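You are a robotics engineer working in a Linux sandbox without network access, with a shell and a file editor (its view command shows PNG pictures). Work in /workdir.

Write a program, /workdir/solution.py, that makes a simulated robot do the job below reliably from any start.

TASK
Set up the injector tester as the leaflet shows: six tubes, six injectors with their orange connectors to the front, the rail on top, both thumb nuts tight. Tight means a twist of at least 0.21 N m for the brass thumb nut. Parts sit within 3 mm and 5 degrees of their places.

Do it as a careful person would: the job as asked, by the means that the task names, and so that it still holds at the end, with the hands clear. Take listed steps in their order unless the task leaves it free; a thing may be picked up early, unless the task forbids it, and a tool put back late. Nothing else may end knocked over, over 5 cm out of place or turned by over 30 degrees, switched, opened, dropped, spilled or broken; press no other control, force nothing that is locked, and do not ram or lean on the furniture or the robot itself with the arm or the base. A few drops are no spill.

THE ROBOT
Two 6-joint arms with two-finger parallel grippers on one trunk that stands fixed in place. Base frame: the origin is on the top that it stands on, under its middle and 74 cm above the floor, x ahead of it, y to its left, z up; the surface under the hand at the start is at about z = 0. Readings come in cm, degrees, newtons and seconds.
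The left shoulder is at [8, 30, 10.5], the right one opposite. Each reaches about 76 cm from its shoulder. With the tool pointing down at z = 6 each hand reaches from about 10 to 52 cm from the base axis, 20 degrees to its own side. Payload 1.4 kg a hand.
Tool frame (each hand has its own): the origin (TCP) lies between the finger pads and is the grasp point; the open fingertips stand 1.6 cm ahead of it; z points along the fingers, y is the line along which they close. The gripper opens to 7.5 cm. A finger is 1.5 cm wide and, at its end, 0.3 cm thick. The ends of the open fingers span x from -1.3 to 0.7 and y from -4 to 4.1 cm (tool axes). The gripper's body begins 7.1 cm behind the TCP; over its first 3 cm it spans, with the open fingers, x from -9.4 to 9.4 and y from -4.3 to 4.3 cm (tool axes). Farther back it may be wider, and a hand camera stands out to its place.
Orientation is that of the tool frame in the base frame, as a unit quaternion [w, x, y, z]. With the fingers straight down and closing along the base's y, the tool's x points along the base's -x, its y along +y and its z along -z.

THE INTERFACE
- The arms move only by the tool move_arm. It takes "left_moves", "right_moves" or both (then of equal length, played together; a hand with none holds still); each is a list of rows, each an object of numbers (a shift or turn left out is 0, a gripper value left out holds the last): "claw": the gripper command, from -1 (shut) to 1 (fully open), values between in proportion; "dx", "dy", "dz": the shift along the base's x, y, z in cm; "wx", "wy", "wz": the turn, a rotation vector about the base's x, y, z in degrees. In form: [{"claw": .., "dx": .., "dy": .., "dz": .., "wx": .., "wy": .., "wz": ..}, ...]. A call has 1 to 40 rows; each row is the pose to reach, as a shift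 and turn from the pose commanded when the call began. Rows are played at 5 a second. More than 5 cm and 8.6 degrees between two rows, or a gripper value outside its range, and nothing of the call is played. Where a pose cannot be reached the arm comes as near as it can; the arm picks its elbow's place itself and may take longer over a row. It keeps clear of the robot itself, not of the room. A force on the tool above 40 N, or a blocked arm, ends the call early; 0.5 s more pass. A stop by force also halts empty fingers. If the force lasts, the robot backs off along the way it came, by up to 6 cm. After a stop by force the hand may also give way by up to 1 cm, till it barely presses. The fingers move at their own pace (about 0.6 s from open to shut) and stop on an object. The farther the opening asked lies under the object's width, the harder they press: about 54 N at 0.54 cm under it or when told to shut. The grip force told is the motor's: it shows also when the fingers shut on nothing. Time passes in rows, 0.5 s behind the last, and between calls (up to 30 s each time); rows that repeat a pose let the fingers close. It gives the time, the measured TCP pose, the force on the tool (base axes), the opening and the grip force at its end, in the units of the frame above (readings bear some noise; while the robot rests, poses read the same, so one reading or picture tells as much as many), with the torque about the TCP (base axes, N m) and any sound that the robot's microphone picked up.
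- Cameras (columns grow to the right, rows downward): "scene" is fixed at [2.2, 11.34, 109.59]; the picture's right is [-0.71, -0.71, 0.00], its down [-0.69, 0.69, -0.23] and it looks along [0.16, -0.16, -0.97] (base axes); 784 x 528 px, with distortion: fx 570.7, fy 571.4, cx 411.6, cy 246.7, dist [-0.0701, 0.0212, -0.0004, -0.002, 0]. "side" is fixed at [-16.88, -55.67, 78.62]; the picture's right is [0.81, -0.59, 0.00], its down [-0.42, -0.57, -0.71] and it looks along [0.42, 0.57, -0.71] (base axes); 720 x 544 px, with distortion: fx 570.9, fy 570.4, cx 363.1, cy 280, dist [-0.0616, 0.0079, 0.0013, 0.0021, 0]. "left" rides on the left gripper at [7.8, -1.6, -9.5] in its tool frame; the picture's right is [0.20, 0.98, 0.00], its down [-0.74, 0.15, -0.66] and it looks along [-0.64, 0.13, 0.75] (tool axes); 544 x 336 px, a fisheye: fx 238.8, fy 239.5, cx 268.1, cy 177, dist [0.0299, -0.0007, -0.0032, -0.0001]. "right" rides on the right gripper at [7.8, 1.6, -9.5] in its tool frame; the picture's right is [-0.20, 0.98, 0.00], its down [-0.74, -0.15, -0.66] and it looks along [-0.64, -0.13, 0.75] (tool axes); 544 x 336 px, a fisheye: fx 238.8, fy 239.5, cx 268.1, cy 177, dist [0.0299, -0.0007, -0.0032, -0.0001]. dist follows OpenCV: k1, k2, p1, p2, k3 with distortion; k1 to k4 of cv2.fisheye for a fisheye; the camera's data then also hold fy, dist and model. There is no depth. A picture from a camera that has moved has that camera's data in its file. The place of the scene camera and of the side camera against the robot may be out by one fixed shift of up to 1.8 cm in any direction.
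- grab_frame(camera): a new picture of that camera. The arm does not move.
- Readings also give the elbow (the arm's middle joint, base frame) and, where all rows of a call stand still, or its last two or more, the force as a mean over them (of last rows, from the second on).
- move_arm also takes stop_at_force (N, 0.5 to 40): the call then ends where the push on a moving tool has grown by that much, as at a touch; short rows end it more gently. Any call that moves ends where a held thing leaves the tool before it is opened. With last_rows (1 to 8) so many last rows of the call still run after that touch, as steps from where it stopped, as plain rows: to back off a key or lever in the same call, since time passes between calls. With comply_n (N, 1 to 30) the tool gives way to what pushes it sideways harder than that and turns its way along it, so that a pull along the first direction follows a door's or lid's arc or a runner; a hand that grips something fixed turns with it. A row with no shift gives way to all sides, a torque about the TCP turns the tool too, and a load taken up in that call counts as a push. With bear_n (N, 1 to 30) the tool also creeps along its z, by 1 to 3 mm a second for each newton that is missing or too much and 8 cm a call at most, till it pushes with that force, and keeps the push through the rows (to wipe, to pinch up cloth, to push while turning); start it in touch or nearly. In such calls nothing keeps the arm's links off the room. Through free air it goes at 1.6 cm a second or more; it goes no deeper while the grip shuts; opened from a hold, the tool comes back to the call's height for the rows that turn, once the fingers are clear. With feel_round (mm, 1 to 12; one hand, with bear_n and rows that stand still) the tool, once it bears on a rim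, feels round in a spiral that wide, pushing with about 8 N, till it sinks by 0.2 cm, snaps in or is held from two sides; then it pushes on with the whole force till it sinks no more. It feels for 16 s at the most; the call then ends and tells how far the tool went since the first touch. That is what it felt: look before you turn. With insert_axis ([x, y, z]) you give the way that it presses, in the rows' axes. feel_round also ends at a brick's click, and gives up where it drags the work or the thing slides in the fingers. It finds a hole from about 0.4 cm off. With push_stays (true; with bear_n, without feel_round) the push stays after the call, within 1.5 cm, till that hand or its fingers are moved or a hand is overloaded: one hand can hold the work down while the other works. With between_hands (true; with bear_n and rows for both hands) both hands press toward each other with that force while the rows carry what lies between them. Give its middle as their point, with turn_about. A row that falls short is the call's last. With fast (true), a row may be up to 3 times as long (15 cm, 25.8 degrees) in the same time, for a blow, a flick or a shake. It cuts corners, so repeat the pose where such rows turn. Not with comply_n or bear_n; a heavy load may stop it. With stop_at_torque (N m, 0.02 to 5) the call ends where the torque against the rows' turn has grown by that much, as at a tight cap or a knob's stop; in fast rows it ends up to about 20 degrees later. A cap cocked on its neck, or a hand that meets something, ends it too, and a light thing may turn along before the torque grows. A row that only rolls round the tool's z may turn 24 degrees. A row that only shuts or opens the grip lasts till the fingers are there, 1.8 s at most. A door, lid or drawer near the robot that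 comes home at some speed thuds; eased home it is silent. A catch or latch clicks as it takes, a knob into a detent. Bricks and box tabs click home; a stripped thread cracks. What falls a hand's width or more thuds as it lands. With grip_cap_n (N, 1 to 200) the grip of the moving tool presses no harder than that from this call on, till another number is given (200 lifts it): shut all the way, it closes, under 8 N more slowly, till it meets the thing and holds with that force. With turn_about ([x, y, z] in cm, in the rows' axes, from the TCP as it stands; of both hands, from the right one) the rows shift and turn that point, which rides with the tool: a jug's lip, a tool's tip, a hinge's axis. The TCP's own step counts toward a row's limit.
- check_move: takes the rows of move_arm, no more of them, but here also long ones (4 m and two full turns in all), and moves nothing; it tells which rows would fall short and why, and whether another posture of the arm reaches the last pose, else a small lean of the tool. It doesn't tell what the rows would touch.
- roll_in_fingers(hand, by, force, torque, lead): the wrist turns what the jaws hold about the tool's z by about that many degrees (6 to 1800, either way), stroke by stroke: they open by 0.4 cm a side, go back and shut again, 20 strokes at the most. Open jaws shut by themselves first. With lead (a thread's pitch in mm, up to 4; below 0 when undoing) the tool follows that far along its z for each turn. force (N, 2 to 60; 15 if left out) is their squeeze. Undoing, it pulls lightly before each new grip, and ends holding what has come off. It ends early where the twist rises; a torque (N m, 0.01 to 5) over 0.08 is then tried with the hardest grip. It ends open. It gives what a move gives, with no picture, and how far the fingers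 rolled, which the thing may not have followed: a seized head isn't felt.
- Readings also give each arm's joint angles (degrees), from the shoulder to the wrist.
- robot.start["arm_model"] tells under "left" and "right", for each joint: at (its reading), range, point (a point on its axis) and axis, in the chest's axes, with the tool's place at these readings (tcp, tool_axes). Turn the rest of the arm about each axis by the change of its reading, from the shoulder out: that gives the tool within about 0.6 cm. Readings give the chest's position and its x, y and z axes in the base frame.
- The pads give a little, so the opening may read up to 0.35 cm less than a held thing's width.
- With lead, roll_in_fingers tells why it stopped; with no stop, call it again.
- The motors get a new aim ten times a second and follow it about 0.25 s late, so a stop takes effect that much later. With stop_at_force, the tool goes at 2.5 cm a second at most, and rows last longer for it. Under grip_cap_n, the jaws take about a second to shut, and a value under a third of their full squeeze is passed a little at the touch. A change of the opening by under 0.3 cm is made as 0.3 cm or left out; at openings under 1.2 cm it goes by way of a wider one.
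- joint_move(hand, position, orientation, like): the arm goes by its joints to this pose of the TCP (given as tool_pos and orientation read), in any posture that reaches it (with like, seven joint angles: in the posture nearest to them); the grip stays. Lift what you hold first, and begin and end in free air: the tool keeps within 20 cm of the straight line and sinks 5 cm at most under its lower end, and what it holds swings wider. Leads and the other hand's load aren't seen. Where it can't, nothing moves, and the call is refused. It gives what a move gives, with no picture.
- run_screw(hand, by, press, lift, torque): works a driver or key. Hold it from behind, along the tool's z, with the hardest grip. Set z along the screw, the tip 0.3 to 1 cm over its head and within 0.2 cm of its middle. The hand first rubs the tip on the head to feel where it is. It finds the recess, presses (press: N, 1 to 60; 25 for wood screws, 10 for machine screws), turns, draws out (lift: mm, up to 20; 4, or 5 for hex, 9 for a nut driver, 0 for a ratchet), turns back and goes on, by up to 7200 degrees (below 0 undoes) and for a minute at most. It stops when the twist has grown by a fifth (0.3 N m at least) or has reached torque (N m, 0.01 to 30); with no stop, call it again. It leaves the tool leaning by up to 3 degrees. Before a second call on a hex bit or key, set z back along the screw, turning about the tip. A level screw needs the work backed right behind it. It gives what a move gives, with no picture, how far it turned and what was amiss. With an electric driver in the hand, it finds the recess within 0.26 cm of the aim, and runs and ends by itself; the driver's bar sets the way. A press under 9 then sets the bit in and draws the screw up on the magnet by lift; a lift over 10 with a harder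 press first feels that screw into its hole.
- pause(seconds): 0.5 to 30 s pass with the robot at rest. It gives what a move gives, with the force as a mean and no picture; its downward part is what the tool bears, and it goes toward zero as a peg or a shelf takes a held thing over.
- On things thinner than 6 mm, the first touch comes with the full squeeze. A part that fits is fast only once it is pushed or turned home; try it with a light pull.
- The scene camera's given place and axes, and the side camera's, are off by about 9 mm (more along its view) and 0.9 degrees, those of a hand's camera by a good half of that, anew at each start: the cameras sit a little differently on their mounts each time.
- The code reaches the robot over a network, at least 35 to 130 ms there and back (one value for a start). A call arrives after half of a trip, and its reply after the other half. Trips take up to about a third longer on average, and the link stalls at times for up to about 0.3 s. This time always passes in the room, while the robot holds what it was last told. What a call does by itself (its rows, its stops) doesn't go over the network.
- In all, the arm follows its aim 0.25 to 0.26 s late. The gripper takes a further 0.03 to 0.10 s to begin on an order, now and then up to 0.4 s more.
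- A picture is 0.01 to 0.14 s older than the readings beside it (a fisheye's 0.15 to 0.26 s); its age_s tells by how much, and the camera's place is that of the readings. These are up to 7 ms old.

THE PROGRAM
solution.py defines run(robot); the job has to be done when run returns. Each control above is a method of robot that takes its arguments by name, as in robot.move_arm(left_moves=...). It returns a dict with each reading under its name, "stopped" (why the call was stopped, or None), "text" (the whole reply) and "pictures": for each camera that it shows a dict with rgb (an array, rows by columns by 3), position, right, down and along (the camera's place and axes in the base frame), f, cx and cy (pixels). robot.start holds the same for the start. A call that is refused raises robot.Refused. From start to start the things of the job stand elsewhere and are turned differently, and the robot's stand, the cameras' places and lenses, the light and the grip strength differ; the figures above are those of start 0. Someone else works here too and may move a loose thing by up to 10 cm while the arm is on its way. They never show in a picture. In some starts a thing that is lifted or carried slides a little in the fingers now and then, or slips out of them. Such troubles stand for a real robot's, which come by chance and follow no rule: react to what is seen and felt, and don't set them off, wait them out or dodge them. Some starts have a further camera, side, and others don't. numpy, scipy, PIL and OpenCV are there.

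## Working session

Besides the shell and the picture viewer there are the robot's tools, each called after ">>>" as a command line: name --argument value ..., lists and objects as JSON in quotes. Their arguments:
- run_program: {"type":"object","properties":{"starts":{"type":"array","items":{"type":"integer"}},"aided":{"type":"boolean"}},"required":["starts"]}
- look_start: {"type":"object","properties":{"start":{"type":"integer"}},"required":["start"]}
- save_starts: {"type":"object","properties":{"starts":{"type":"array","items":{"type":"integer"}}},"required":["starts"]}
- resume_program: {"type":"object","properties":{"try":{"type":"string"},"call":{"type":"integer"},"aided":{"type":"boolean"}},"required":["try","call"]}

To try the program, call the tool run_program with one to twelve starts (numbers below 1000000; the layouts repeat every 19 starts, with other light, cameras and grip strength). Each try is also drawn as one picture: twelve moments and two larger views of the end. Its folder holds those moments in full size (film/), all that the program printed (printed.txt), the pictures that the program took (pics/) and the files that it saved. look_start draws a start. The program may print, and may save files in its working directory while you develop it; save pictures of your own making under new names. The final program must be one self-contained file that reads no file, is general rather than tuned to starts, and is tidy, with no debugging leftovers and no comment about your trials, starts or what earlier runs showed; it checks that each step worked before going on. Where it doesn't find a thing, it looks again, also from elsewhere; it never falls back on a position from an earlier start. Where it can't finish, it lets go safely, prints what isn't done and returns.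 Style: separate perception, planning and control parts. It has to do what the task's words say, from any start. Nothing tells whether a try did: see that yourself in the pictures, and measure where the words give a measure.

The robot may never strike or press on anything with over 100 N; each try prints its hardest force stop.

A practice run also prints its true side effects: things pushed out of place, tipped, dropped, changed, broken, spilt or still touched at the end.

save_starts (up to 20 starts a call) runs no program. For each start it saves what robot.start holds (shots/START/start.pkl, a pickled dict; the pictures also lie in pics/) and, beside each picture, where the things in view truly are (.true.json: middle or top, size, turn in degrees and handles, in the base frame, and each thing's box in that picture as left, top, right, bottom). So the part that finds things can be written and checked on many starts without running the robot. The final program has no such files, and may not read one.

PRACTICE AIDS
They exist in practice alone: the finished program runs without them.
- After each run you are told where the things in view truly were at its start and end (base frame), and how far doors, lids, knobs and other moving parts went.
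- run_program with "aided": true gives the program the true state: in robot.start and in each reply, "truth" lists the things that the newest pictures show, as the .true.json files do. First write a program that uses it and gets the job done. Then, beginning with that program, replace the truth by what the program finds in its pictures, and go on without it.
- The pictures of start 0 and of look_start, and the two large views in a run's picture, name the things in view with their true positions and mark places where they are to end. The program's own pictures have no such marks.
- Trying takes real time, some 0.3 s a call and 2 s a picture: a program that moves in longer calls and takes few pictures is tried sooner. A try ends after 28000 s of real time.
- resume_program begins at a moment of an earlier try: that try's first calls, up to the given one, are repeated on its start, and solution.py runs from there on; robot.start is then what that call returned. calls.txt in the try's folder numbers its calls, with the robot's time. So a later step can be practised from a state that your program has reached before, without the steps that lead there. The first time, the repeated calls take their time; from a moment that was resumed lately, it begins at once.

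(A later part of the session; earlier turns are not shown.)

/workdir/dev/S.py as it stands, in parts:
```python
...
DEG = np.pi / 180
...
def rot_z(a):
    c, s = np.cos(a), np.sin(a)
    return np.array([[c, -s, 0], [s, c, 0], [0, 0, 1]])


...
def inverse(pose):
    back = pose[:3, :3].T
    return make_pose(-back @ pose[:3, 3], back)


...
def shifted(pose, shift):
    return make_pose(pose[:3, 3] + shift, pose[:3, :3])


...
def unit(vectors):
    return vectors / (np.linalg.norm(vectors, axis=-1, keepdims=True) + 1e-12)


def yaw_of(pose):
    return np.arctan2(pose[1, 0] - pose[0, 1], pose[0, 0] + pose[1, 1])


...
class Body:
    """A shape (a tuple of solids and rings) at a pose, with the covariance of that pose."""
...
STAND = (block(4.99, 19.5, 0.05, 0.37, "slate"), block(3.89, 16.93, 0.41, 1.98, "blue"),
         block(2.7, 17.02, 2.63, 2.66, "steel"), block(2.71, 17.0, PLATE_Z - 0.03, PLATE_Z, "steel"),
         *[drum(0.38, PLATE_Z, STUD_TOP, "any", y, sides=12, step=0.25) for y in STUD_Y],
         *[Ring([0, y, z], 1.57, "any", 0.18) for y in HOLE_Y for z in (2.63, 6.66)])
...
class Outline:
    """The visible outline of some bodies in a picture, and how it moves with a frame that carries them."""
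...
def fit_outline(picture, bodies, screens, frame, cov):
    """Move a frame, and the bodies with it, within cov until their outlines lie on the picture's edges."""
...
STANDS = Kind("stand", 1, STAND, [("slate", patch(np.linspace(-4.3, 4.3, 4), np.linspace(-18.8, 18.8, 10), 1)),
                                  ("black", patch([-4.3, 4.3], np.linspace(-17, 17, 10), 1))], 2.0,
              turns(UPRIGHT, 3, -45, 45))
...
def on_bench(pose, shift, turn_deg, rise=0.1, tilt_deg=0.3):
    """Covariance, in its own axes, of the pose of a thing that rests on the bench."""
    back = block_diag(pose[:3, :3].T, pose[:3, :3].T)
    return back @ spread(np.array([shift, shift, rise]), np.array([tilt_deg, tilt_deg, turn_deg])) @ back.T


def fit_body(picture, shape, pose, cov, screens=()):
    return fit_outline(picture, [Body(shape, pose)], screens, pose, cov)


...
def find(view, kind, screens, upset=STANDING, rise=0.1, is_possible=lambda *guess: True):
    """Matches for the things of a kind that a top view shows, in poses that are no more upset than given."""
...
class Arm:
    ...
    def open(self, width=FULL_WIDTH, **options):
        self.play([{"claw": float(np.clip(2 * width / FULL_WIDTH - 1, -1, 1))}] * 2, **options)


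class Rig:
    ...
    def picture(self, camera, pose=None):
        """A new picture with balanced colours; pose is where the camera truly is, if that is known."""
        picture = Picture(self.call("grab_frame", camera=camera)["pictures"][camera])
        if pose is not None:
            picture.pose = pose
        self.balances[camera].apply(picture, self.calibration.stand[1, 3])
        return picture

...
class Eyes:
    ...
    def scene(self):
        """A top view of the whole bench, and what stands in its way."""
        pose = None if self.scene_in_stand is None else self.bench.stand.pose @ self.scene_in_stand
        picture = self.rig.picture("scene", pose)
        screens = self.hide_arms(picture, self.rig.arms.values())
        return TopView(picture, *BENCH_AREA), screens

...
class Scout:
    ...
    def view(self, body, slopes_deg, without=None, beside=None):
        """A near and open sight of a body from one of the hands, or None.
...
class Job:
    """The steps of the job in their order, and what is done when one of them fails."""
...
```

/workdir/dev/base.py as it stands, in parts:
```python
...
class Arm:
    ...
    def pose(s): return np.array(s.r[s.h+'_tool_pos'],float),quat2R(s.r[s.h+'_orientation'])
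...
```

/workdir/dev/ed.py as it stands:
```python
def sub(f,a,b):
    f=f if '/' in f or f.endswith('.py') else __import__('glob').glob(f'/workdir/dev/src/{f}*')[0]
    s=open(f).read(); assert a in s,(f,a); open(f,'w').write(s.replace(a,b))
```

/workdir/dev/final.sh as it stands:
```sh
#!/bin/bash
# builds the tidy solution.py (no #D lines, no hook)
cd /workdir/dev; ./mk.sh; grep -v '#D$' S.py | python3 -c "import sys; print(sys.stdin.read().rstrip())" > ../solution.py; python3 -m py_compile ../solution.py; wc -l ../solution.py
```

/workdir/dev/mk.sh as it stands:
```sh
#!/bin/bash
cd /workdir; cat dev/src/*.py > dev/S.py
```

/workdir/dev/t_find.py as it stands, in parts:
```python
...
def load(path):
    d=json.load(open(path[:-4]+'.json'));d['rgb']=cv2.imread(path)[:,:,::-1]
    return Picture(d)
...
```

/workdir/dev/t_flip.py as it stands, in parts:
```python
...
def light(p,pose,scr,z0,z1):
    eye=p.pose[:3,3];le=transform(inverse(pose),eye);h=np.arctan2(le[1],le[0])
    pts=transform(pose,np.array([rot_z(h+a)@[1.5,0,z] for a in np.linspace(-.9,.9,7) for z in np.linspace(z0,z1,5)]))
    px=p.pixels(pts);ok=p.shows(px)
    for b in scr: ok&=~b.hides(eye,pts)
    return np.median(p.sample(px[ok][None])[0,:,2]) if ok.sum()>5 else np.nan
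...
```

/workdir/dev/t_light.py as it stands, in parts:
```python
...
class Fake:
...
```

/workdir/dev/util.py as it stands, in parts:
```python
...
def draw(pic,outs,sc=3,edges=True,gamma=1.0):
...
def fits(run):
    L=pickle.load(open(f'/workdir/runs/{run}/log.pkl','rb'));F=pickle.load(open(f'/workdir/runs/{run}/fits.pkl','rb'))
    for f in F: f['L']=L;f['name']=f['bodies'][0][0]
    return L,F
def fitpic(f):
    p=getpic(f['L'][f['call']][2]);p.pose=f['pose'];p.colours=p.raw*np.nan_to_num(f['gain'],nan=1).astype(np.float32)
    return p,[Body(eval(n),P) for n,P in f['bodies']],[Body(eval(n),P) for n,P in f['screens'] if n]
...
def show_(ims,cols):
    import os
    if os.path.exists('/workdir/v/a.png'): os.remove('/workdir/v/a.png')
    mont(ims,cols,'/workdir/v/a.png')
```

View /workdir/v/a.png

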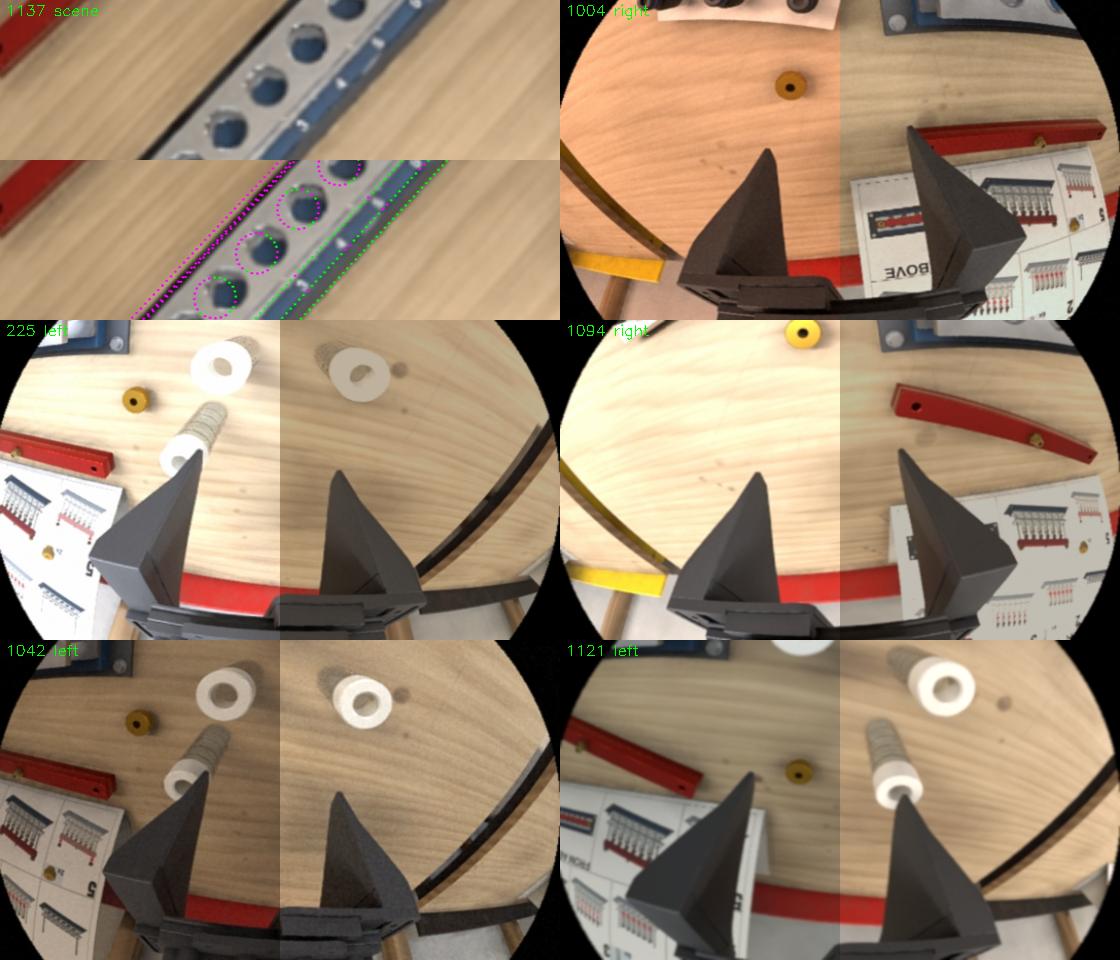

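```bash
cd /workdir/dev; cat > t_light4.py <<'E'
from t_light import *
R=pickle.load(open('/tmp/light.pkl','rb'))
ns=[r['n'] for r in sorted(R,key=lambda r:r['stand'][0])[:8]]+[1088,1030,1062,1107,1095,1072,225]
def f(n):
    job=Job(Fake(n));view,screens=job.eyes.scene()
    m=max(find(view,STANDS,screens,rise=1.0),key=lambda m:m.quality*m.count)
    out=f'{n} {m.quality:.2f} {m.pose[:3,3].round(1)}'
    for sh,rise in ((0.5,1.0),(0.8,2.0)):
        k=fit_body(view.picture,STAND,m.pose,on_bench(m.pose,sh,1,rise),screens);out+=f' | {k.quality:.2f} {(k.pose-m.pose)[:3,3].round(1)}'
    ray=m.pose[:3,:3].T@unit(m.pose[:3,3]-view.picture.pose[:3,3]);ray=np.r_[ray,0,0,0]
    k=fit_body(view.picture,STAND,m.pose,on_bench(m.pose,.5,1,.3)+np.outer(ray,ray)*4,screens);out+=f' | ray {k.quality:.2f} {(k.pose-m.pose)[:3,3].round(1)}'
    return out
with Pool(2) as P: print(*P.map(f,ns),sep='\n')
E
python3 t_light4.py; sed -n 1,108p src/50_calib.py
```

```text
1137 0.57 [28.6 -0.8 -1.3] | 0.81 [ 0.3 -1.2 -1.7] | 0.81 [ 0.3 -1.2 -1.8] | ray 0.82 [ 0.3 -1.2 -1.8]
1043 0.66 [31.7 -7.3 -0.2] | 0.66 [-0.   0.  -0.1] | 0.66 [-0.   0.  -0.1] | ray 0.66 [-0.   0.  -0.1]
1063 0.69 [24.5 31.4 -0. ] | 0.69 [-0.  0. -0.] | 0.69 [-0.  0.  0.] | ray 0.69 [-0.   0.  -0.1]
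1082 0.69 [25.  29.2 -0.9] | 0.70 [-0.   0.  -0.2] | 0.70 [-0.1  0.  -0.3] | ray 0.69 [-0.1  0.  -0.3]
1120 0.70 [25.6 28.  -0.2] | 0.70 [-0. -0. -0.] | 0.71 [-0. -0. -0.] | ray 0.70 [-0. -0. -0.]
1002 0.71 [ 31.7 -26.9  -0.4] | 0.71 [ 0.  -0.  -0.1] | 0.70 [ 0.  -0.  -0.1] | ray 0.70 [ 0.  -0.  -0.1]
1045 0.71 [28.6 -2.5  2.1] | 0.72 [-0. -0. -0.] | 0.72 [-0. -0. -0.] | ray 0.72 [-0. -0. -0.]
11 0.71 [30.5 -5.7  0.2] | 0.72 [-0. -0. -0.] | 0.72 [-0.  -0.  -0.1] | ray 0.72 [-0.  -0.  -0.1]
1088 0.87 [31.  -9.  -0.3] | 0.89 [ 0.  -0.  -0.1] | 0.88 [ 0.  -0.  -0.1] | ray 0.88 [ 0.  -0.  -0.1]
1030 0.75 [28.1 -7.3 -1.8] | 0.75 [ 0.  -0.  -0.2] | 0.75 [ 0.  -0.  -0.2] | ray 0.75 [ 0.  -0.  -0.2]
1062 0.84 [28.4 -6.6  0. ] | 0.84 [-0.   0.1 -0.3] | 0.84 [-0.   0.1 -0.4] | ray 0.84 [-0.   0.1 -0.4]
1107 0.81 [35.5 -4.4 -0.7] | 0.80 [0. 0. 0.] | 0.80 [0. 0. 0.] | ray 0.80 [0. 0. 0.]
1095 0.78 [28.1  6.2  1.4] | 0.78 [-0.  0.  0.] | 0.78 [-0.  0.  0.] | ray 0.78 [-0.  0.  0.]
1072 0.92 [30.  -2.   0.3] | 0.92 [-0.  0.  0.] | 0.92 [-0.  0.  0.] | ray 0.92 [-0.   0.   0.1]
225 0.84 [30.1 -6.3 -0.3] | 0.85 [-0.  -0.  -0.1] | 0.85 [-0.  -0.  -0.1] | ray 0.85 [-0.  -0.  -0.1]
# ======================================================================================
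# Perception: calibration of the arms against the stand
# ======================================================================================

def gravity_torques(points, axes, tool):
    """About how hard the arm's own weight turns each joint, in N m."""
    centres = np.vstack([(points[1:4] + points[2:5]) / 2, transform(tool, [[-4.4, 0, -14], [-4, 0, -8.5]])])
    weights = -0.0981 * np.array([1.3, 1.0, 0.5, 0.4, 0.7])
    levers = centres[None] - points[:, None]
    moments = (levers[..., 1] * axes[:, None, 0] - levers[..., 0] * axes[:, None, 1]) * weights
    return np.triu(moments, -1).sum(1)


class Calibration:
    """Where the stand is, and where each tool truly is for given joint readings.

    The unknowns are the stand's x, y and yaw and, for each arm, the joints' offsets, their
    sag under load, a small twist of the tool and a shift of the whole arm. Every sighting
    of the stand refines them.
    """

    SAG = DEG * np.array([0, 0.055, 0.13, 0.27, 0.62, 0])
    HOME = DEG * np.array([0, 25, 71, 84, 90, 0])
    TOOL_NOISE = spread(0.06, 0.17)

    def __init__(self):
        self.restart(np.eye(4))

    def restart(self, stand):
        arm_mean = np.r_[np.zeros(6), self.SAG, -0.07, 0, -0.09, np.zeros(6)]
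        self.prior = np.r_[stand[:2, 3], yaw_of(stand), arm_mean, arm_mean]
        self.cov = block_diag(np.diag([2, 2, 2 * DEG]) ** 2, *[self._arm_cov(hand) for hand in HANDS])
        self.values, self.precision = self.prior.copy(), np.linalg.inv(self.cov)
        self.sightings = []

    def _arm_cov(self, hand):
        """At home the fingertips are read nearly right, so the arm's shift makes up for its offsets there."""
        root = np.diag(np.r_[DEG * np.array([1, 1, 1.5, 3, 2.5, 3]), 0.35 * self.SAG + 1e-5,
                             0.06, 0.06, 0.1, 0.25 * DEG, 0.25 * DEG, 1e-5, 0.5, 0.5, 0.5])
        points, axes, tool = arm_chain(hand, self.HOME)
        root[18:] -= np.cross(axes, tool[:3, 3] - points).T @ root[:6]
        return root @ root.T

    @property
    def stand(self):
        return make_pose([self.values[0], self.values[1], 0], rot_z(self.values[2]))

    @staticmethod
    def _columns(hand):
        first = 3 + 21 * HANDS.index(hand)
        return slice(first, first + 21)

    def _errors(self, hand):
        values = self.values[self._columns(hand)]
        return values[:6], values[6:12], values[12:18], values[18:]

    def _chain(self, hand, joints, torques=None):
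        offsets, sag, twist, shift = self._errors(hand)
        if torques is None:
            torques = gravity_torques(*arm_chain(hand, joints))
        points, axes, tool = arm_chain(hand, joints + offsets + sag * torques)
        return points + shift, axes, shifted(tool @ from_twist(twist), shift)

    def tool(self, hand, joints):
        """The tool's true pose at these joint readings."""
        return self._chain(hand, joints)[2]

    def joints(self, hand, tool):
        """The joint readings at which the tool truly has this pose."""
        offsets, sag, twist, shift = self._errors(hand)
        true = solve_joints(hand, shifted(tool, -shift) @ inverse(from_twist(twist)))
        return true - offsets - sag * gravity_torques(*arm_chain(hand, true - offsets))

    def _linearised(self, hand, joints, torques):
        """The tool's pose in the stand's frame, and its twist for each unknown."""
        points, axes, tool = self._chain(hand, joints, torques)
        by_joint = np.c_[np.cross(axes, tool[:3, 3] - points) @ tool[:3, :3], axes @ tool[:3, :3]].T
        rates = np.zeros((6, len(self.values)))
        rates[:, :3] = -adjoint(inverse(tool) @ self.stand)[:, [0, 1, 5]]
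        rates[:, self._columns(hand)] = np.c_[by_joint, by_joint * torques, np.eye(6), np.eye(6, 3) @ tool[:3, :3].T]
        return inverse(self.stand) @ tool, rates

    def count(self, hand):
        """How many sightings of the stand there are from a hand."""
        return sum(sighting[0] == hand for sighting in self.sightings)

    def uncertainty(self, hand, joints):
        """Covariance of the tool's twist against the stand."""
        rates = self._linearised(hand, joints, gravity_torques(*arm_chain(hand, joints)))[1]
        return rates @ self.cov @ rates.T + self.TOOL_NOISE

    def add(self, hand, joints, tool_in_stand, information):
        """Take in where a picture showed the tool in the stand's frame."""
        weight = np.linalg.inv(np.linalg.inv(information + 1e-3 * np.eye(6)) + self.TOOL_NOISE)
        self.sightings = [old for old in self.sightings if old[0] != hand or np.abs(old[1] - joints).max() > 4 * DEG]
        self.sightings.append((hand, joints, gravity_torques(*arm_chain(hand, joints)), tool_in_stand, weight))
        for robust in (False, True, True):
            normal, pull = self.precision.copy(), self.precision @ (self.prior - self.values)
            for hand, joints, torques, seen, weight in self.sightings:
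                expected, rates = self._linearised(hand, joints, torques)
                miss = twist_between(expected, seen)
                weight = weight / (1 + robust * (miss @ weight @ miss) / 15)
                normal += rates.T @ weight @ rates
                pull += rates.T @ weight @ miss
            self.cov = np.linalg.inv(normal)
            self.values = self.values + self.cov @ pull
```

```bash
cd /workdir/dev; python3 - <<'E'
from ed import sub
sub('75','''        match = max(find(view, STANDS, screens, rise=1.0), key=lambda m: m.quality * m.count, default=None)
''','''        matches = [fit_body(view.picture, STAND, rough.pose, on_bench(rough.pose, 0.5, 1, 1.0), screens)
                   for rough in find(view, STANDS, screens, rise=1.0)]
        match = max(matches, key=lambda match: match.quality * match.count, default=None)
''')
E
./mk.sh; python3 - <<'E'
from util import *
R=pickle.load(open('/tmp/light.pkl','rb'));E=[]
for L in range(19):
    rs=[r for r in R if r['n']%19==L];P=np.array([np.r_[r['stand'][2][:3,3],yaw_of(r['stand'][2])/DEG] for r in rs]);d=P-np.median(P,0)
    E+=[(round(float(np.hypot(*e[:2])),1),r['n'],L,e.round(1).tolist()) for e,r in zip(d,rs)]
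print(np.std([e[3] for e in E],0));print(*sorted(E)[-6:],sep='\n')
E
cat src/78_scout.py
```

```text
[1.454 1.489 0.853 0.544]
(3.9, 1101, 18, [3.2, 2.3, -0.0, 0.3])
(4.2, 1095, 12, [-4.1, 0.7, 0.7, 0.2])
(4.2, 1139, 18, [4.2, 0.3, 0.1, -0.1])
(4.5, 1088, 5, [-0.8, -4.5, -0.2, 0.1])
(5.2, 1103, 1, [1.7, 4.9, 0.0, -0.0])
(6.2, 1070, 6, [1.6, 6.0, 0.7, -0.2])
# ======================================================================================
# Control: going about and looking
# ======================================================================================

CRUISE = 11.5


class Scout:
    """Leads the arms about the bench, and takes their cameras to where something has to be looked at."""

    def __init__(self, rig, bench, eyes):
        self.rig, self.bench, self.eyes = rig, bench, eyes
        self.seeds = itertools.count()
        self.vain_searches = 0

    def try_travel(self, arm, pose, height=CRUISE):
        """Go to a pose if there is a free way."""
        way = self.rig.space(arm, self.bench.obstacles(), load=arm.load).way(arm.tool, pose, height)
        if way:
            arm.move(way)
            arm.trim = np.eye(4)
        return way is not None

    def travel(self, arm, pose):
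        """Go to a pose; an arm that is hemmed in first feels its way upward."""
        for _ in range(3):
            if self.try_travel(arm, pose):
                return
            arm.feel_upward()
        raise Trouble(f"there is no free way for the {arm.hand} arm")

    def park(self, arm):
        if np.linalg.norm(arm.tool[:3, 3] - park_pose(arm.hand)[:3, 3]) > 5:
            self.travel(arm, park_pose(arm.hand))

    def post(self, arm, point, distances, slopes_deg, lowest, merit, obstacles=()):
        """Take an arm's camera to the best of some places from which it sees a point. Returns whether it got there."""
        space = self.rig.space(arm, self.bench.obstacles() + list(obstacles), FULL_WIDTH)
        poses = viewpoints(space, point, distances, slopes_deg, lowest, next(self.seeds))
        merits = [merit(pose) for pose in poses]
        note('post', arm.hand, len(poses), max(merits, default=0))  #D
        if not any(merits[k] > 0 and self.try_travel(arm, poses[k]) for k in np.argsort(merits)[:-4:-1]):
            return False
        if arm.width < FULL_WIDTH - 0.5:
            arm.open()
        return True

    def calibrate(self, arm):
        """Look at the stand from several places, each time from where the arm is least well known."""
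        calibration = self.rig.calibration

        def merit(tool):
            joints = calibration.joints(arm.hand, tool)
            if not calibration.count(arm.hand):
                return joint_slack(joints)
            return np.linalg.det(calibration.uncertainty(arm.hand, joints))

        for attempt in range(9):
            point = transform(calibration.stand, [0, (0, 5, -5)[attempt % 3], 3])
            if calibration.count(arm.hand) < 6 and self.post(arm, point, (20, 36), (20, 65), CRUISE + 2, merit):
                self.eyes.look(arm)

    def post_watcher(self, arm):
        """Bring the other hand's camera to where it sees this hand's part from another side, if it can."""
        watcher, (gripper, part) = self.rig.other(arm), arm.bodies(arm.tool)

        def merit(tool):
            screens = [gripper, Body(gripper_shape(watcher.hand, FULL_WIDTH), tool)]
            return side_view_merit(self.eyes.preview(watcher, tool), part, screens, (arm.tool @ arm.mount)[:3, 3])

        return self.post(watcher, part.position, (20, 40), (35, 85), 6, merit, arm.bodies(shifted(arm.tool, -5 * UP)))

    def view(self, body, slopes_deg, without=None, beside=None):
        """A near and open sight of a body from one of the hands, or None.

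        without names the body among the bench's things; beside is an earlier sight from which this one should differ.
        """
        point = body.surface.mean(0)
        for arm in sorted(self.rig.arms.values(), key=lambda arm: abs(np.linalg.norm(point - arm_base(arm.hand)) - 36)):
            def merit(tool):
                screens = [Body(gripper_shape(arm.hand, FULL_WIDTH), tool), *self.bench.obstacles(without)]
                return near_view_merit(self.eyes.preview(arm, tool), body, screens, beside and beside.picture)

            self.park(self.rig.other(arm))
            if self.post(arm, point, (17, 34), slopes_deg, CRUISE, merit):
                return self.eyes.look(arm)
        return None

    def settle_doubt(self, thing):
        """Look at a thing from near and from two sides; it is confirmed, found nearby or forgotten."""
        sight = self.view(thing, (10, 50), thing) or self.view(thing, (0, 75), thing)
        if sight is None and thing.kind not in SEAT_Z:
            thing.trust = BELIEVED
            return
        sights = sight and [sight, *filter(None, [self.view(thing, (10, 65), thing, sight)])]
        if sight and self.eyes.examine(sights, thing) and not self.bench.has_twin(thing):
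            thing.trust = CONFIRMED
            overlay('sure', sight.picture, self.bench.obstacles(), sight.screens)  #D
            return
        self.bench.things.remove(thing)
        if sight:
            self.eyes.look_around(sight, thing.middle, self.bench.missing())

    def settle_doubts(self):
        for _ in range(12):
            if doubted := [thing for thing in self.bench.things if thing.trust == DOUBTED]:
                self.settle_doubt(doubted[0])

    def search(self, origin):
        """Look all over the bench for the things that are missing, first near origin.

        While an arm is out, the scene camera sees what that arm hides when it is parked.
        """
        places = patch((10, 28, 46), self.bench.stand.position[1] + np.arange(-50, 51, 20), 0)
        places = sorted(places, key=lambda place: np.linalg.norm(place[:2] - origin[:2]))
        for count, place in enumerate([origin * [1, 1, 0]] * 2 + places):
            if not self.bench.missing() or self.vain_searches > 2:
                return
            if sight := self.view(Body(HOLDER, make_pose(place)), (0, 45)):
                self.eyes.look_around(sight, place, self.bench.missing())
                if count % 3 == 1:
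                    self.eyes.survey(FALLEN, self.bench.missing())
                self.settle_doubts()
        self.vain_searches += 1

    def inspect(self, keys, spin_deg=3.5):
        """Look at placed parts from up to four places. Returns the best match for each that never shows in place."""
        matches, sight = {key: [] for key in keys}, None
        for key in [key for key in keys for _ in range(4)]:
            if key in matches and (sight := self.view(self.bench.part(*key), (45, 85), key, sight)):
                for other in list(matches):
                    # Faint matches count if they keep agreeing and no better one shows the part elsewhere.
                    faint = [match.quality for match in matches[other] if match.share > 0.3]
                    least = np.clip(max(faint) - 0.08, 0.36, 0.55) if len(faint) > 1 else 0.55
                    match, seated = self.eyes.check_part(sight, *other, spin_deg, least)
                    matches[other].append(match)
                    if seated:
                        del matches[other]
                overlay('inspect', sight.picture, self.bench.obstacles(), sight.screens)  #D
        return {key: best_match(seen) for key, seen in matches.items() if seen}
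```

```bash
cd /workdir/dev; cat probe.sh p0.py; sed -n 1,70p hook.py | cut -c1-260
```

```text
#!/bin/bash
# probe.sh p7.py [state.pkl]  -> solution.py
cd /workdir/dev; ./mk.sh; cat S.py $1 hook.py > ../solution.py
if [ -n "$2" ]; then echo "_STATE='$(base64 -w0 $2)'" >> ../solution.py; fi
python3 -m py_compile ../solution.py


# ---- dev hook ----
import pickle as _pk, time as _tm, traceback as _tb, os as _os
np.set_printoptions(suppress=True,linewidth=170,precision=2)
class _H: log=[]; notes=[]; npic=0; ncall=0; truth=None; replay=None; out='.'; k=0
def note(*a):
    s=f'[{_H.ncall}] '+' '.join(f'{x:.2f}' if isinstance(x,(float,np.floating)) else str(x) for x in a); _H.notes.append(s)
def tw(a,b):
    t=twist_between(a,b); return np.r_[t[:3],t[3:]/DEG]
def pz(p): return np.r_[p[:3,3],yaw_of(p)/DEG,tilt_of(p)/DEG]
def overlay(tag,pic,bodies,screens=(),sc=2):
    a=cv2.resize((255*np.clip(pic.colours,0,1)).astype(np.uint8)[:,:,::-1],None,fx=sc,fy=sc,interpolation=cv2.INTER_CUBIC)
    o=Outline(pic,bodies,screens,np.eye(4))
    if len(o):
        for p,f,c in zip(o.pixels,*o.edges(2)):
            cv2.circle(a,tuple(int(v) for v in ((p+.5)*sc-.5)*16),10,(0,255,0) if abs(f)<1.2 and c>.15 else (255,0,255),-1,cv2.LINE_AA,4)
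    _H.k+=1
    cv2.imwrite(f'{_H.out}/o{_H.ncall:04d}_{tag}.jpg',a[::-1,::-1] if pic.fisheye else a,[1,85])
class _Proxy:
    def __init__(s,robot): s._r=robot; s.start=robot.start; s.Refused=robot.Refused; s._keep('start',{},robot.start,0)
    def _keep(s,name,kw,r,dt):
        r=dict(r); 
        if r.get('pictures'): r['pictures']={c:{**p,'rgb':cv2.imencode('.png',np.asarray(p['rgb']))[1]} for c,p in r['pictures'].items()}
        if r.get('truth'): _H.truth=r['truth']
        _H.log.append((name,kw,r,dt))
    def __getattr__(s,name):
        f=getattr(s._r,name)
        def g(**kw):
            t=_tm.time(); r=f(**kw); _H.ncall+=1; s._keep(name,kw,r,_tm.time()-t); return r
        return g
def _kinds(): return {k.name:k for k in (LEAFLETS,HOLDERS,RAILS,TUBES,INJECTORS,NUTS)}
def keep(job):
    _pk.dump(dict(cal=job.rig.calibration.__dict__,mounts={h:a.mount for h,a in job.rig.arms.items()},scene=job.eyes.scene_in_stand,placed={(k.name,s):p for (k,s),p in job.bench.placed.items()},bal={c:b.__dict__ for c,b in job.rig.balances.items()},
      done=[i for i,st in enumerate(job.steps) if st in job.done],last=job.last_seen,things=[(t.kind.name,t.pose,t.trust) for t in job.bench.things]),open(f'{_H.out}/state{_H.ncall:04d}.pkl','wb'))
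    open(f'{_H.out}/notes.txt','w').write('\n'.join(_H.notes)+'\n')
def restore(job):
    import base64
    _H.job=job
    if globals().get('_STATE'):
        s=_pk.loads(base64.b64decode(_STATE));K=_kinds();job.rig.calibration.__dict__.update(s['cal']);job.eyes.scene_in_stand=s['scene'];[job.rig.balances[c].__dict__.update(b) for c,b in s.get('bal',{}).items()]
        job.done={job.steps[i] for i in s.get('done',[0])};job.last_seen=s.get('last')
        for h,a in job.rig.arms.items(): a.mount=s['mounts'][h]
        job.bench.placed={(K[k],i):p for (k,i),p in s['placed'].items()};job.bench.things=[Thing(K[t[0]],t[1],t[2] if len(t)>2 else 1) for t in s.get('things',[])]
        if 'left_tool_pos' not in job.rig.readings: job.rig.readings=job.rig.robot.pause(seconds=.5)
    if 'setup' in globals(): setup(job)
def tr(name,p):
    t=[t for t in _H.truth or [] if name[-4:] in t['name'] and 'holder' not in t['name']]
    t=min(t,key=lambda t:np.linalg.norm(np.array(t['centre'])-p),default=None)
    return t and (t['centre'],t['yaw'],t['tilt'],t['foot_top_z'])
def snd(r): return [l for l in r['text'].split('\n') if not l.startswith(('left_','right_','chest','time_s','stopped in'))and 'allow a turn' not in l]
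_run=run
_H.fits=[];_SN={id(globals()[n]):n for n in ('STAND','TUBE','INJECTOR','RAIL','NUT','HOLDER','LEAFLET')}
_gs=gripper_shape
def gripper_shape(h,w):
    s=_gs(h,w);_SN[id(s)]=f'gripper_shape({h!r},{float(w)})';return s
_fo=fit_outline
def fit_outline(picture,bodies,screens,frame,cov):
    m=_fo(picture,bodies,screens,frame,cov)
    if picture.fisheye: _H.fits.append(dict(call=picture.call,pose=picture.pose,gain=picture.colours[100,200]/picture.raw[100,200],bodies=[(_SN.get(id(b.shape)),b.pose) for b in bodies],screens=[(_SN.get(id(b.shape)),b.pose) for b in screens],frame=frame,cov=c
    return m
_pi=Picture.__init__
def _pinit(s,d): _pi(s,d);s.call=_H.ncall
Picture.__init__=_pinit
def run(robot):
    t=_tm.time()
    try: _run(_Proxy(robot))
    except Exception: note(_tb.format_exc()); print(_tb.format_exc()[-700:])
    finally:
        note('calls',_H.ncall,'real',_tm.time()-t,'in calls',sum(x[3] for x in _H.log))
```

```bash
cd /workdir/dev; cat > t_first.py <<'E'
import os;os.environ['OMP_NUM_THREADS']='1';os.environ['OPENBLAS_NUM_THREADS']='1'
from util import *
from multiprocessing import Pool
cv2.setNumThreads(1)
if not os.path.exists('/tmp/first.pkl'):
    C=[]
    for run in sorted(glob.glob('/workdir/runs/027_*'))+sorted(glob.glob('/workdir/runs/024_*')):
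        L,F=fits(run.split('/')[-1]);f=next(f for f in F if f['name']=='STAND');p,b,s=fitpic(f)
        C.append((run[-8:],p,b[0].pose,f['screens'],f['frame'],f['cov']))
    pickle.dump(C,open('/tmp/first.pkl','wb'))
C=pickle.load(open('/tmp/first.pkl','rb'))
def old(p,b,s,tool,cov):
    for scale in (1,4):
        m=fit_outline(p,b,s,tool,scale*cov)
        if m.count<80: return None
        if m.quality>.5: return m
def f(c,method):
    run,p,P,scr,tool,cov=c;s=[Body(eval(n),Q) for n,Q in scr if n]
    m=old(p,[Body(STAND,P)],s,tool,cov);T=m.pose@inverse(tool)@P;out=f'{run} q{m.quality:.2f} sh{m.share:.2f} n{m.count:4d} '
    for r in (3,4.6,6.5):
        for a in range(0,360,45):
            Q=shifted(T,rot_z(a*DEG)@[r,0,0]);s2=[x if len(x.shape)==8 else Body(x.shape,Q@inverse(P)@x.pose) for x in s]
            k=method(p,[Body(STAND,Q)],s2,tool,cov)
            e=k and np.linalg.norm((k.pose@inverse(tool)@Q-T)[:3,3])
            out+='-' if k is None else '.' if e<.4 else f'[{e:.1f},{k.quality:.2f}]'
        out+=' '
    return out
def g(c): return f(c,old)
if __name__=='__main__':
    with Pool(2) as P: print(*P.map(g,C),sep='\n')
E
time python3 t_first.py
```

```text
start100 q0.85 sh0.98 n1095 ........ ........ ...[0.4,0.64].... 
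start101 q0.53 sh0.82 n 742 ........ .......[0.5,0.69] .-[4.9,0.60][0.8,0.60]--[4.4,0.67][0.9,0.61] 
start102 q0.79 sh0.89 n 991 ........ ......[4.6,0.54]. .[0.6,0.51].[0.5,0.54].[0.7,0.52][4.6,0.53]. 
start103 q0.93 sh0.90 n 822 ........ ........ ........ 
start104 q0.79 sh0.83 n 934 ........ ........ [1.1,0.51][4.9,0.51][4.7,0.52].[0.9,0.55].[4.5,0.61]. 
start105 q0.82 sh0.97 n1082 ........ ........ ...[0.5,0.61].... 
start106 q0.81 sh0.93 n1030 ........ ........ ........ 
start107 q0.86 sh0.94 n1053 ........ ........ .[0.5,0.63][3.0,0.53][0.5,0.66].[0.6,0.62].. 
start108 q0.87 sh0.73 n 561 [0.4,0.78]..[0.4,0.77][0.5,0.69]... [0.5,0.71].[0.6,0.79][4.4,0.56].[0.5,0.74].[4.5,0.77] .[3.2,0.59][5.0,0.61][4.4,0.59][0.7,0.51][4.6,0.83][4.8,0.72][4.4,0.83] 
start109 q0.90 sh0.88 n 721 ........ ........ -...-... 
start112 q0.91 sh0.69 n 557 .......[0.5,0.74] .[0.4,0.77][2.0,0.63].[0.6,0.78]... [0.4,0.78][2.5,0.57][4.7,0.54][2.5,0.59][1.8,0.61][0.5,0.74]-. 
start113 q0.92 sh0.91 n 860 ........ ........ .-...[0.6,0.55].. 
_start58 q0.76 sh0.90 n 999 ........ ..[4.6,0.55]..... .-.[0.5,0.52].-[0.4,0.57]. 
_start59 q0.91 sh0.96 n 884 ........ ........ ...[0.5,0.59].... 
_start60 q0.82 sh0.95 n1048 ........ ........ .[0.6,0.61][4.6,0.52][0.5,0.62].... 
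_start61 q0.76 sh1.00 n1112 ........ ........ ........ 
_start62 q0.96 sh0.95 n 877 ........ ........ .[0.4,0.65]...... 
_start63 q0.86 sh0.92 n1021 ........ ........ ...[0.6,0.62].[0.6,0.59][0.6,0.60]. 
_start66 q0.84 sh0.83 n 880 ........ ..[0.7,0.61]..... [0.5,0.62].[4.6,0.52].[0.6,0.64][0.7,0.64][4.6,0.57][0.5,0.61] 
_start69 q0.80 sh0.91 n1008 ........ ........ --.[0.6,0.59].[0.6,0.53].[0.6,0.60] 
_start70 q0.86 sh0.67 n 498 .[0.4,0.77][0.5,0.77]..... [1.1,0.69][0.8,0.72][4.5,0.56][4.4,0.58]...[0.5,0.84] .[1.4,0.67][4.8,0.56][4.1,0.56].[4.5,0.85][5.0,0.66][4.4,0.90] 
_start71 q0.92 sh0.67 n 552 ......[4.6,0.81]. [0.5,0.67]..[0.5,0.68]..[4.6,0.87][4.6,0.83] ..[4.5,0.54][0.5,0.68].[4.5,0.64][4.6,0.95][0.4,0.65] 
_start73 q0.78 sh0.96 n1073 ........ ........ .-...... 
_start75 q0.79 sh0.97 n1090 ........ ........ .-.[0.5,0.63].... 
real	1m30.296s
user	2m32.338s
sys	0m11.375s
```

```bash
cd /workdir/dev; python3 - <<'E'
from t_first import *
ims=[]
for c in C:
    if c[0][-3:] in ('108','t70','t71','101'):
        run,p,P,scr,tool,cov=c;s=[Body(eval(n),Q) for n,Q in scr if n];m=old(p,[Body(STAND,P)],s,tool,cov);T=m.pose@inverse(tool)@P
        ims.append(draw(p,[Outline(p,[Body(STAND,T)],s,T)],1));print(run)
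show_(ims,2)
E
grep -n "def viewpoints" -A62 src/62_grasp.py
```

```text
start101
start108
_start70
_start71
10:def viewpoints(space, point, distances, slopes_deg, lowest, seed, count=60):
11-    """Free tool poses whose camera sees a point from a range of distances and of angles from the vertical."""
12-    random, poses = np.random.default_rng(seed), []
13-    for _ in range(100 * count):
14-        aside = DEG * random.uniform(12, 35)
15-        tool = tool_pose(point, heading_from(space.hand, point) + DEG * random.uniform(-80, 80),
16-                         DEG * random.uniform(*slopes_deg) - aside, DEG * random.uniform(-20, 20))
17-        eye = random.uniform(*distances) * np.array([np.sin(aside), 0, -np.cos(aside)])
18-        tool = tool @ make_pose(eye - camera_mount(space.hand)[:3, 3])
19-        if space.slack(tool) > 5 and space.lowest(tool) > lowest and space.gap(tool) > 2.9:
20-            poses.append(tool)
21-            if len(poses) == count:
22-                break
23-    return poses
24-
25-
26-def near_view_merit(picture, body, screens, earlier=None):
27-    """How well a picture from a planned place would show a body, and from another side than an earlier one did.
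28-
29-    A part in the stand should be seen from its front.
30-    """
31-    middle = body.surface.mean(0)
32-    to_eye = picture.pose[:3, 3] - middle
33-    frontal = 1.3 - unit(to_eye)[0] if body.position[2] > 9 else 1.0
34-    fresh = np.linalg.norm(np.cross(unit(to_eye), unit(earlier.pose[:3, 3] - middle))) if earlier else 1.0
35-    return Outline(picture, [body], screens, body.pose).share ** 2 * frontal * fresh / np.linalg.norm(to_eye)
36-
37-
38-def side_view_merit(picture, part, screens, other_eye):
39-    """How well a picture from a planned place would show a part, beside one that is taken from other_eye.
40-
41-    The stand should show below the part, and the plain bench behind it.
42-    """
43-    eye = picture.pose[:3, 3]
44-    ray = unit(part.position - eye)
45-    across = np.cross(ray, unit(part.position - other_eye))[2]
46-    below = picture.shows(picture.pixels(part.position - on_axis(3, 6, 9, 12, 15)))
47-    plain = 1.0 if ray[2] < -0.72 * abs(ray[0]) else 0.35
48-    return (Outline(picture, [part], screens, part.pose).share ** 2 * abs(across) * below.mean() * plain
49-            / np.linalg.norm(part.surface - eye, axis=1).max())
50-
51-
52-class Grip:
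53-    """A place at which a part is held, and what it costs to use it.
54-
55-    The point at height on the z axis of a frame in the part lies depth ahead of the TCP, where the part is width
56-    wide. There the part may rock by about rock degrees between the pads.
57-    """
58-
59-    def __init__(self, height, depth, width, tilts, headings=range(-180, 180, 10), cost=0.0, rock=0.3, frame=UPRIGHT):
60-        self.height, self.depth, self.width, self.cost, self.rock = height, depth, width, cost, rock
61-        self.tilts, self.headings, self.frame = np.arange(tilts[0], tilts[1] + 1, 7.5), headings, frame
62-
63-    def is_felt(self, opening):
64-        """Whether shut fingers with this opening have the part between them."""
65-        return -0.4 < opening - self.width < 0.2
66-
67-    def tool(self, heading, tilt):
68-        """The tool's pose in the part's frame."""
69-        return self.frame @ tool_pose(self.height * UP, heading, tilt) @ make_pose([0, 0, -self.depth])
70-
71-
72-NUT_RIM = Grip(1.39, 0.7, 2.78, (-45, 180))
```

View /workdir/v/a.png

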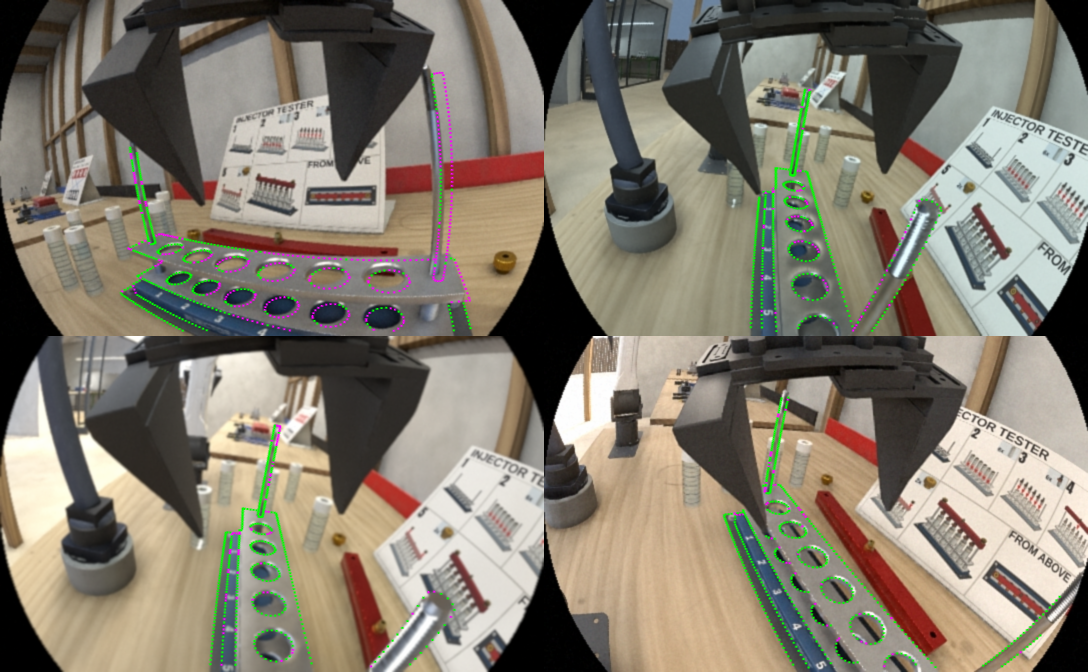

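```bash
cd /workdir/dev; cat src/60_space.py
```

```text
# ======================================================================================
# Planning: free space and paths
# ======================================================================================

def tool_pose(position, heading, tilt, lean=0.0):
    """A tool that points down, tilted toward heading and leaning about that direction."""
    return make_pose(position, rot_z(heading) @ rot_x(lean) @ rot_y(-tilt) @ TOOL_DOWN)


def park_pose(hand):
    heading = 105 * DEG * SIDE[hand]
    return tool_pose(arm_base(hand) + rot_z(heading) @ [31, 0, 14.5], heading, 26 * DEG)


def berth(hand, joints, tool):
    """Balls round an arm that the other one has to keep out of."""
    near, far, middle = arm_balls(hand, joints, tool)
    return np.vstack([np.vstack([near, far]) + [0, 0, 0, 2.5], middle])


def parked_berth(hand):
    """The berth of the other arm while it is parked."""
    other = HANDS[1 - HANDS.index(hand)]
    return berth(other, solve_joints(other, park_pose(other)), park_pose(other))


def straight(start, end, step=1.5, turn_deg=5.0):
    """Poses on the straight way from start (left out) to end."""
    shift = end[:3, 3] - start[:3, 3]
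    turn = twist_between(start, end)[3:]
    count = int(max(np.linalg.norm(shift) / step, np.linalg.norm(turn) / DEG / turn_deg)) + 1
    return [shifted(start @ from_twist(np.r_[0, 0, 0, turn * k / count]), shift * k / count)
            for k in range(1, count + 1)]


def as_balls(bodies):
    """The surfaces of some bodies as balls without a radius."""
    points = np.vstack([np.zeros((0, 3)), *[body.surface for body in bodies]])
    return np.c_[points, np.zeros(len(points))]


class Space:
    """The room that one arm has, with a given opening and load, among the things around it.

    inroad is how far the arm may enter the ample room that is otherwise kept round the trunk.
    """

    def __init__(self, hand, calibration, obstacles, balls, width, load=None, inroad=0.0):
        self.hand, self.calibration = hand, calibration
        things = as_balls(obstacles)
        self.balls = np.vstack([things, balls, TRUNK_BALLS - [0, 0, 0, inroad]])
        self.high_points = things[things[:, 2] > 6, :3]
        carried = [Body(gripper_shape(hand, round(width, 1)), np.eye(4))] + ([load] if load else [])
        solids = [(body.pose, solid) for body in carried for solid in body.solids]
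        self.normals = np.vstack([solid.normals @ pose[:3, :3].T for pose, solid in solids])
        self.offsets = np.hstack([solid.offsets + solid.normals @ pose[:3, :3].T @ pose[:3, 3]
                                  for pose, solid in solids])
        self.firsts = np.cumsum([0] + [len(solid.offsets) for _, solid in solids[:-1]])
        self.corners = np.vstack([transform(pose, solid.corners) for pose, solid in solids])

    def joints(self, tool):
        return self.calibration.joints(self.hand, tool)

    def slack(self, tool):
        return joint_slack(self.joints(tool))

    def lowest(self, tool):
        """Height of the lowest point of the gripper, its camera and its load."""
        camera = HAND_BALLS[self.hand][-1]
        return min(transform(tool, self.corners)[:, 2].min(), transform(tool, camera[:3])[2] - camera[3])

    def gap(self, tool):
        """The least distance (up to 3 cm) to anything but the bench; below 0 if the pose is not possible."""
        joints = self.joints(tool)
        if joint_slack(joints) < 0 or self.lowest(tool) < -0.3:
            return -9.0
        near, far, middle = arm_balls(self.hand, joints, tool)
        to_middle = cdist(middle[:, :3], self.high_points) - middle[:, 3:]
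        balls = np.vstack([self.balls, near])
        to_links = (cdist(far[:, :3], balls[:, :3]) - far[:, 3:]).min(0) - balls[:, 3]
        local = transform(inverse(tool), balls[:, :3])
        reach = balls[:, 3:] + 3
        close = np.all((local > self.corners.min(0) - reach) & (local < self.corners.max(0) + reach), 1)
        heights = local[close] @ self.normals.T - self.offsets
        to_hand = np.maximum.reduceat(heights, self.firsts, 1).min(1) - balls[close, 3]
        return min(to_middle.min(initial=to_links.min()) - 0.5, to_hand.min(initial=3.0))

    def least_gap(self, poses, enough=-np.inf):
        """The least gap over some poses; the search ends at the first that is under enough."""
        least = 3.0
        for pose in poses:
            least = min(least, self.gap(pose))
            if least < enough:
                break
        return least

    def raised(self, tool, height, inward=0.0):
        """A pose above tool, tilted outward as far as the wrist needs, with nothing below height."""
        out, wanted = unit((tool[:3, 3] - arm_base(self.hand)) * [1, 1, 0]), np.clip(self.slack(tool) - 0.5, 1, 3)
        for back, tilt in itertools.product((0, 4, 8), DEG * np.arange(0, 70, 4)):
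            turn = Rotation.from_rotvec(tilt * np.cross(out, UP)).as_matrix()
            pose = make_pose(tool[:3, 3] - (inward + back) * out, turn @ tool[:3, :3])
            pose = shifted(pose, max(0, height - self.lowest(pose)) * UP)
            if self.slack(pose) > wanted:
                return pose
        return None

    def swing(self, start, end):
        """Poses on the way on which all joints turn evenly."""
        first, last = self.joints(start), self.joints(end)
        count = int(np.max(np.abs(last - first) / DEG / [2.5, 2.5, 3, 4, 4, 5])) + 1
        return [self.calibration.tool(self.hand, joints) for joints in np.linspace(first, last, count + 1)[1:]]

    def passable(self, way, start, margin):
        """Whether a way keeps the margin, but for its ends, which may lie nearer to things."""
        ends = [(pose, min(self.gap(pose), self.lowest(pose)) - 0.15) for pose in (start, way[-1])]
        for pose in way[len(way) // 2::4] + way[::-1]:
            needed = min([margin] + [gap + 0.1 * np.linalg.norm(pose[:3, 3] - end[:3, 3]) for end, gap in ends])
            if min(self.gap(pose), self.lowest(pose)) < max(needed, -1):
                return False
        return True

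    def way(self, start, end, height=0.0, margin=1.5):
        """A free way from start to end that crosses at least at the given height, or None."""
        for inward, rise in itertools.product((0, 8, 16), (0, 4, 8, 12, 17, 23)):
            above = self.raised(start, height + rise, inward), self.raised(end, height + rise, inward)
            if above[0] is None or above[1] is None:
                continue
            for climb in (straight, self.swing):
                way = climb(start, above[0]) + self.swing(*above) + climb(above[1], end)
                if self.passable(way, start, margin):
                    return way
        return self.detour(start, end, margin)

    def detour(self, start, end, margin, tries=400):
        """A free way found by growing two trees of random postures toward each other, or None."""
        random = np.random.default_rng(0)
        trees = [[(self.joints(pose), [pose])] for pose in (start, end)]
        for attempt in range(tries):
            grown, other = trees[attempt % 2], trees[1 - attempt % 2]
            joints, way = grown[random.integers(len(grown))]
            joints = joints + DEG * random.normal(size=6) * [15, 15, 15, 20, 12, 25] * random.uniform(0.2, 1.5)
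            pose = self.calibration.tool(self.hand, joints)
            if self.gap(pose) < 0 or not np.allclose(self.joints(pose), joints, atol=0.01):
                continue
            branch = self.swing(way[-1], pose)
            if self.passable(branch, way[-1], margin):
                grown.append((joints, way + branch))
                rest = min(other, key=lambda node: np.linalg.norm(node[0] - joints))[1]
                link = self.swing(pose, rest[-1])
                if self.gap(pose) >= margin and self.passable(link, pose, margin):
                    whole = way + branch + link + rest[::-1]
                    return whole[::-1] if attempt % 2 else whole
        return None
```

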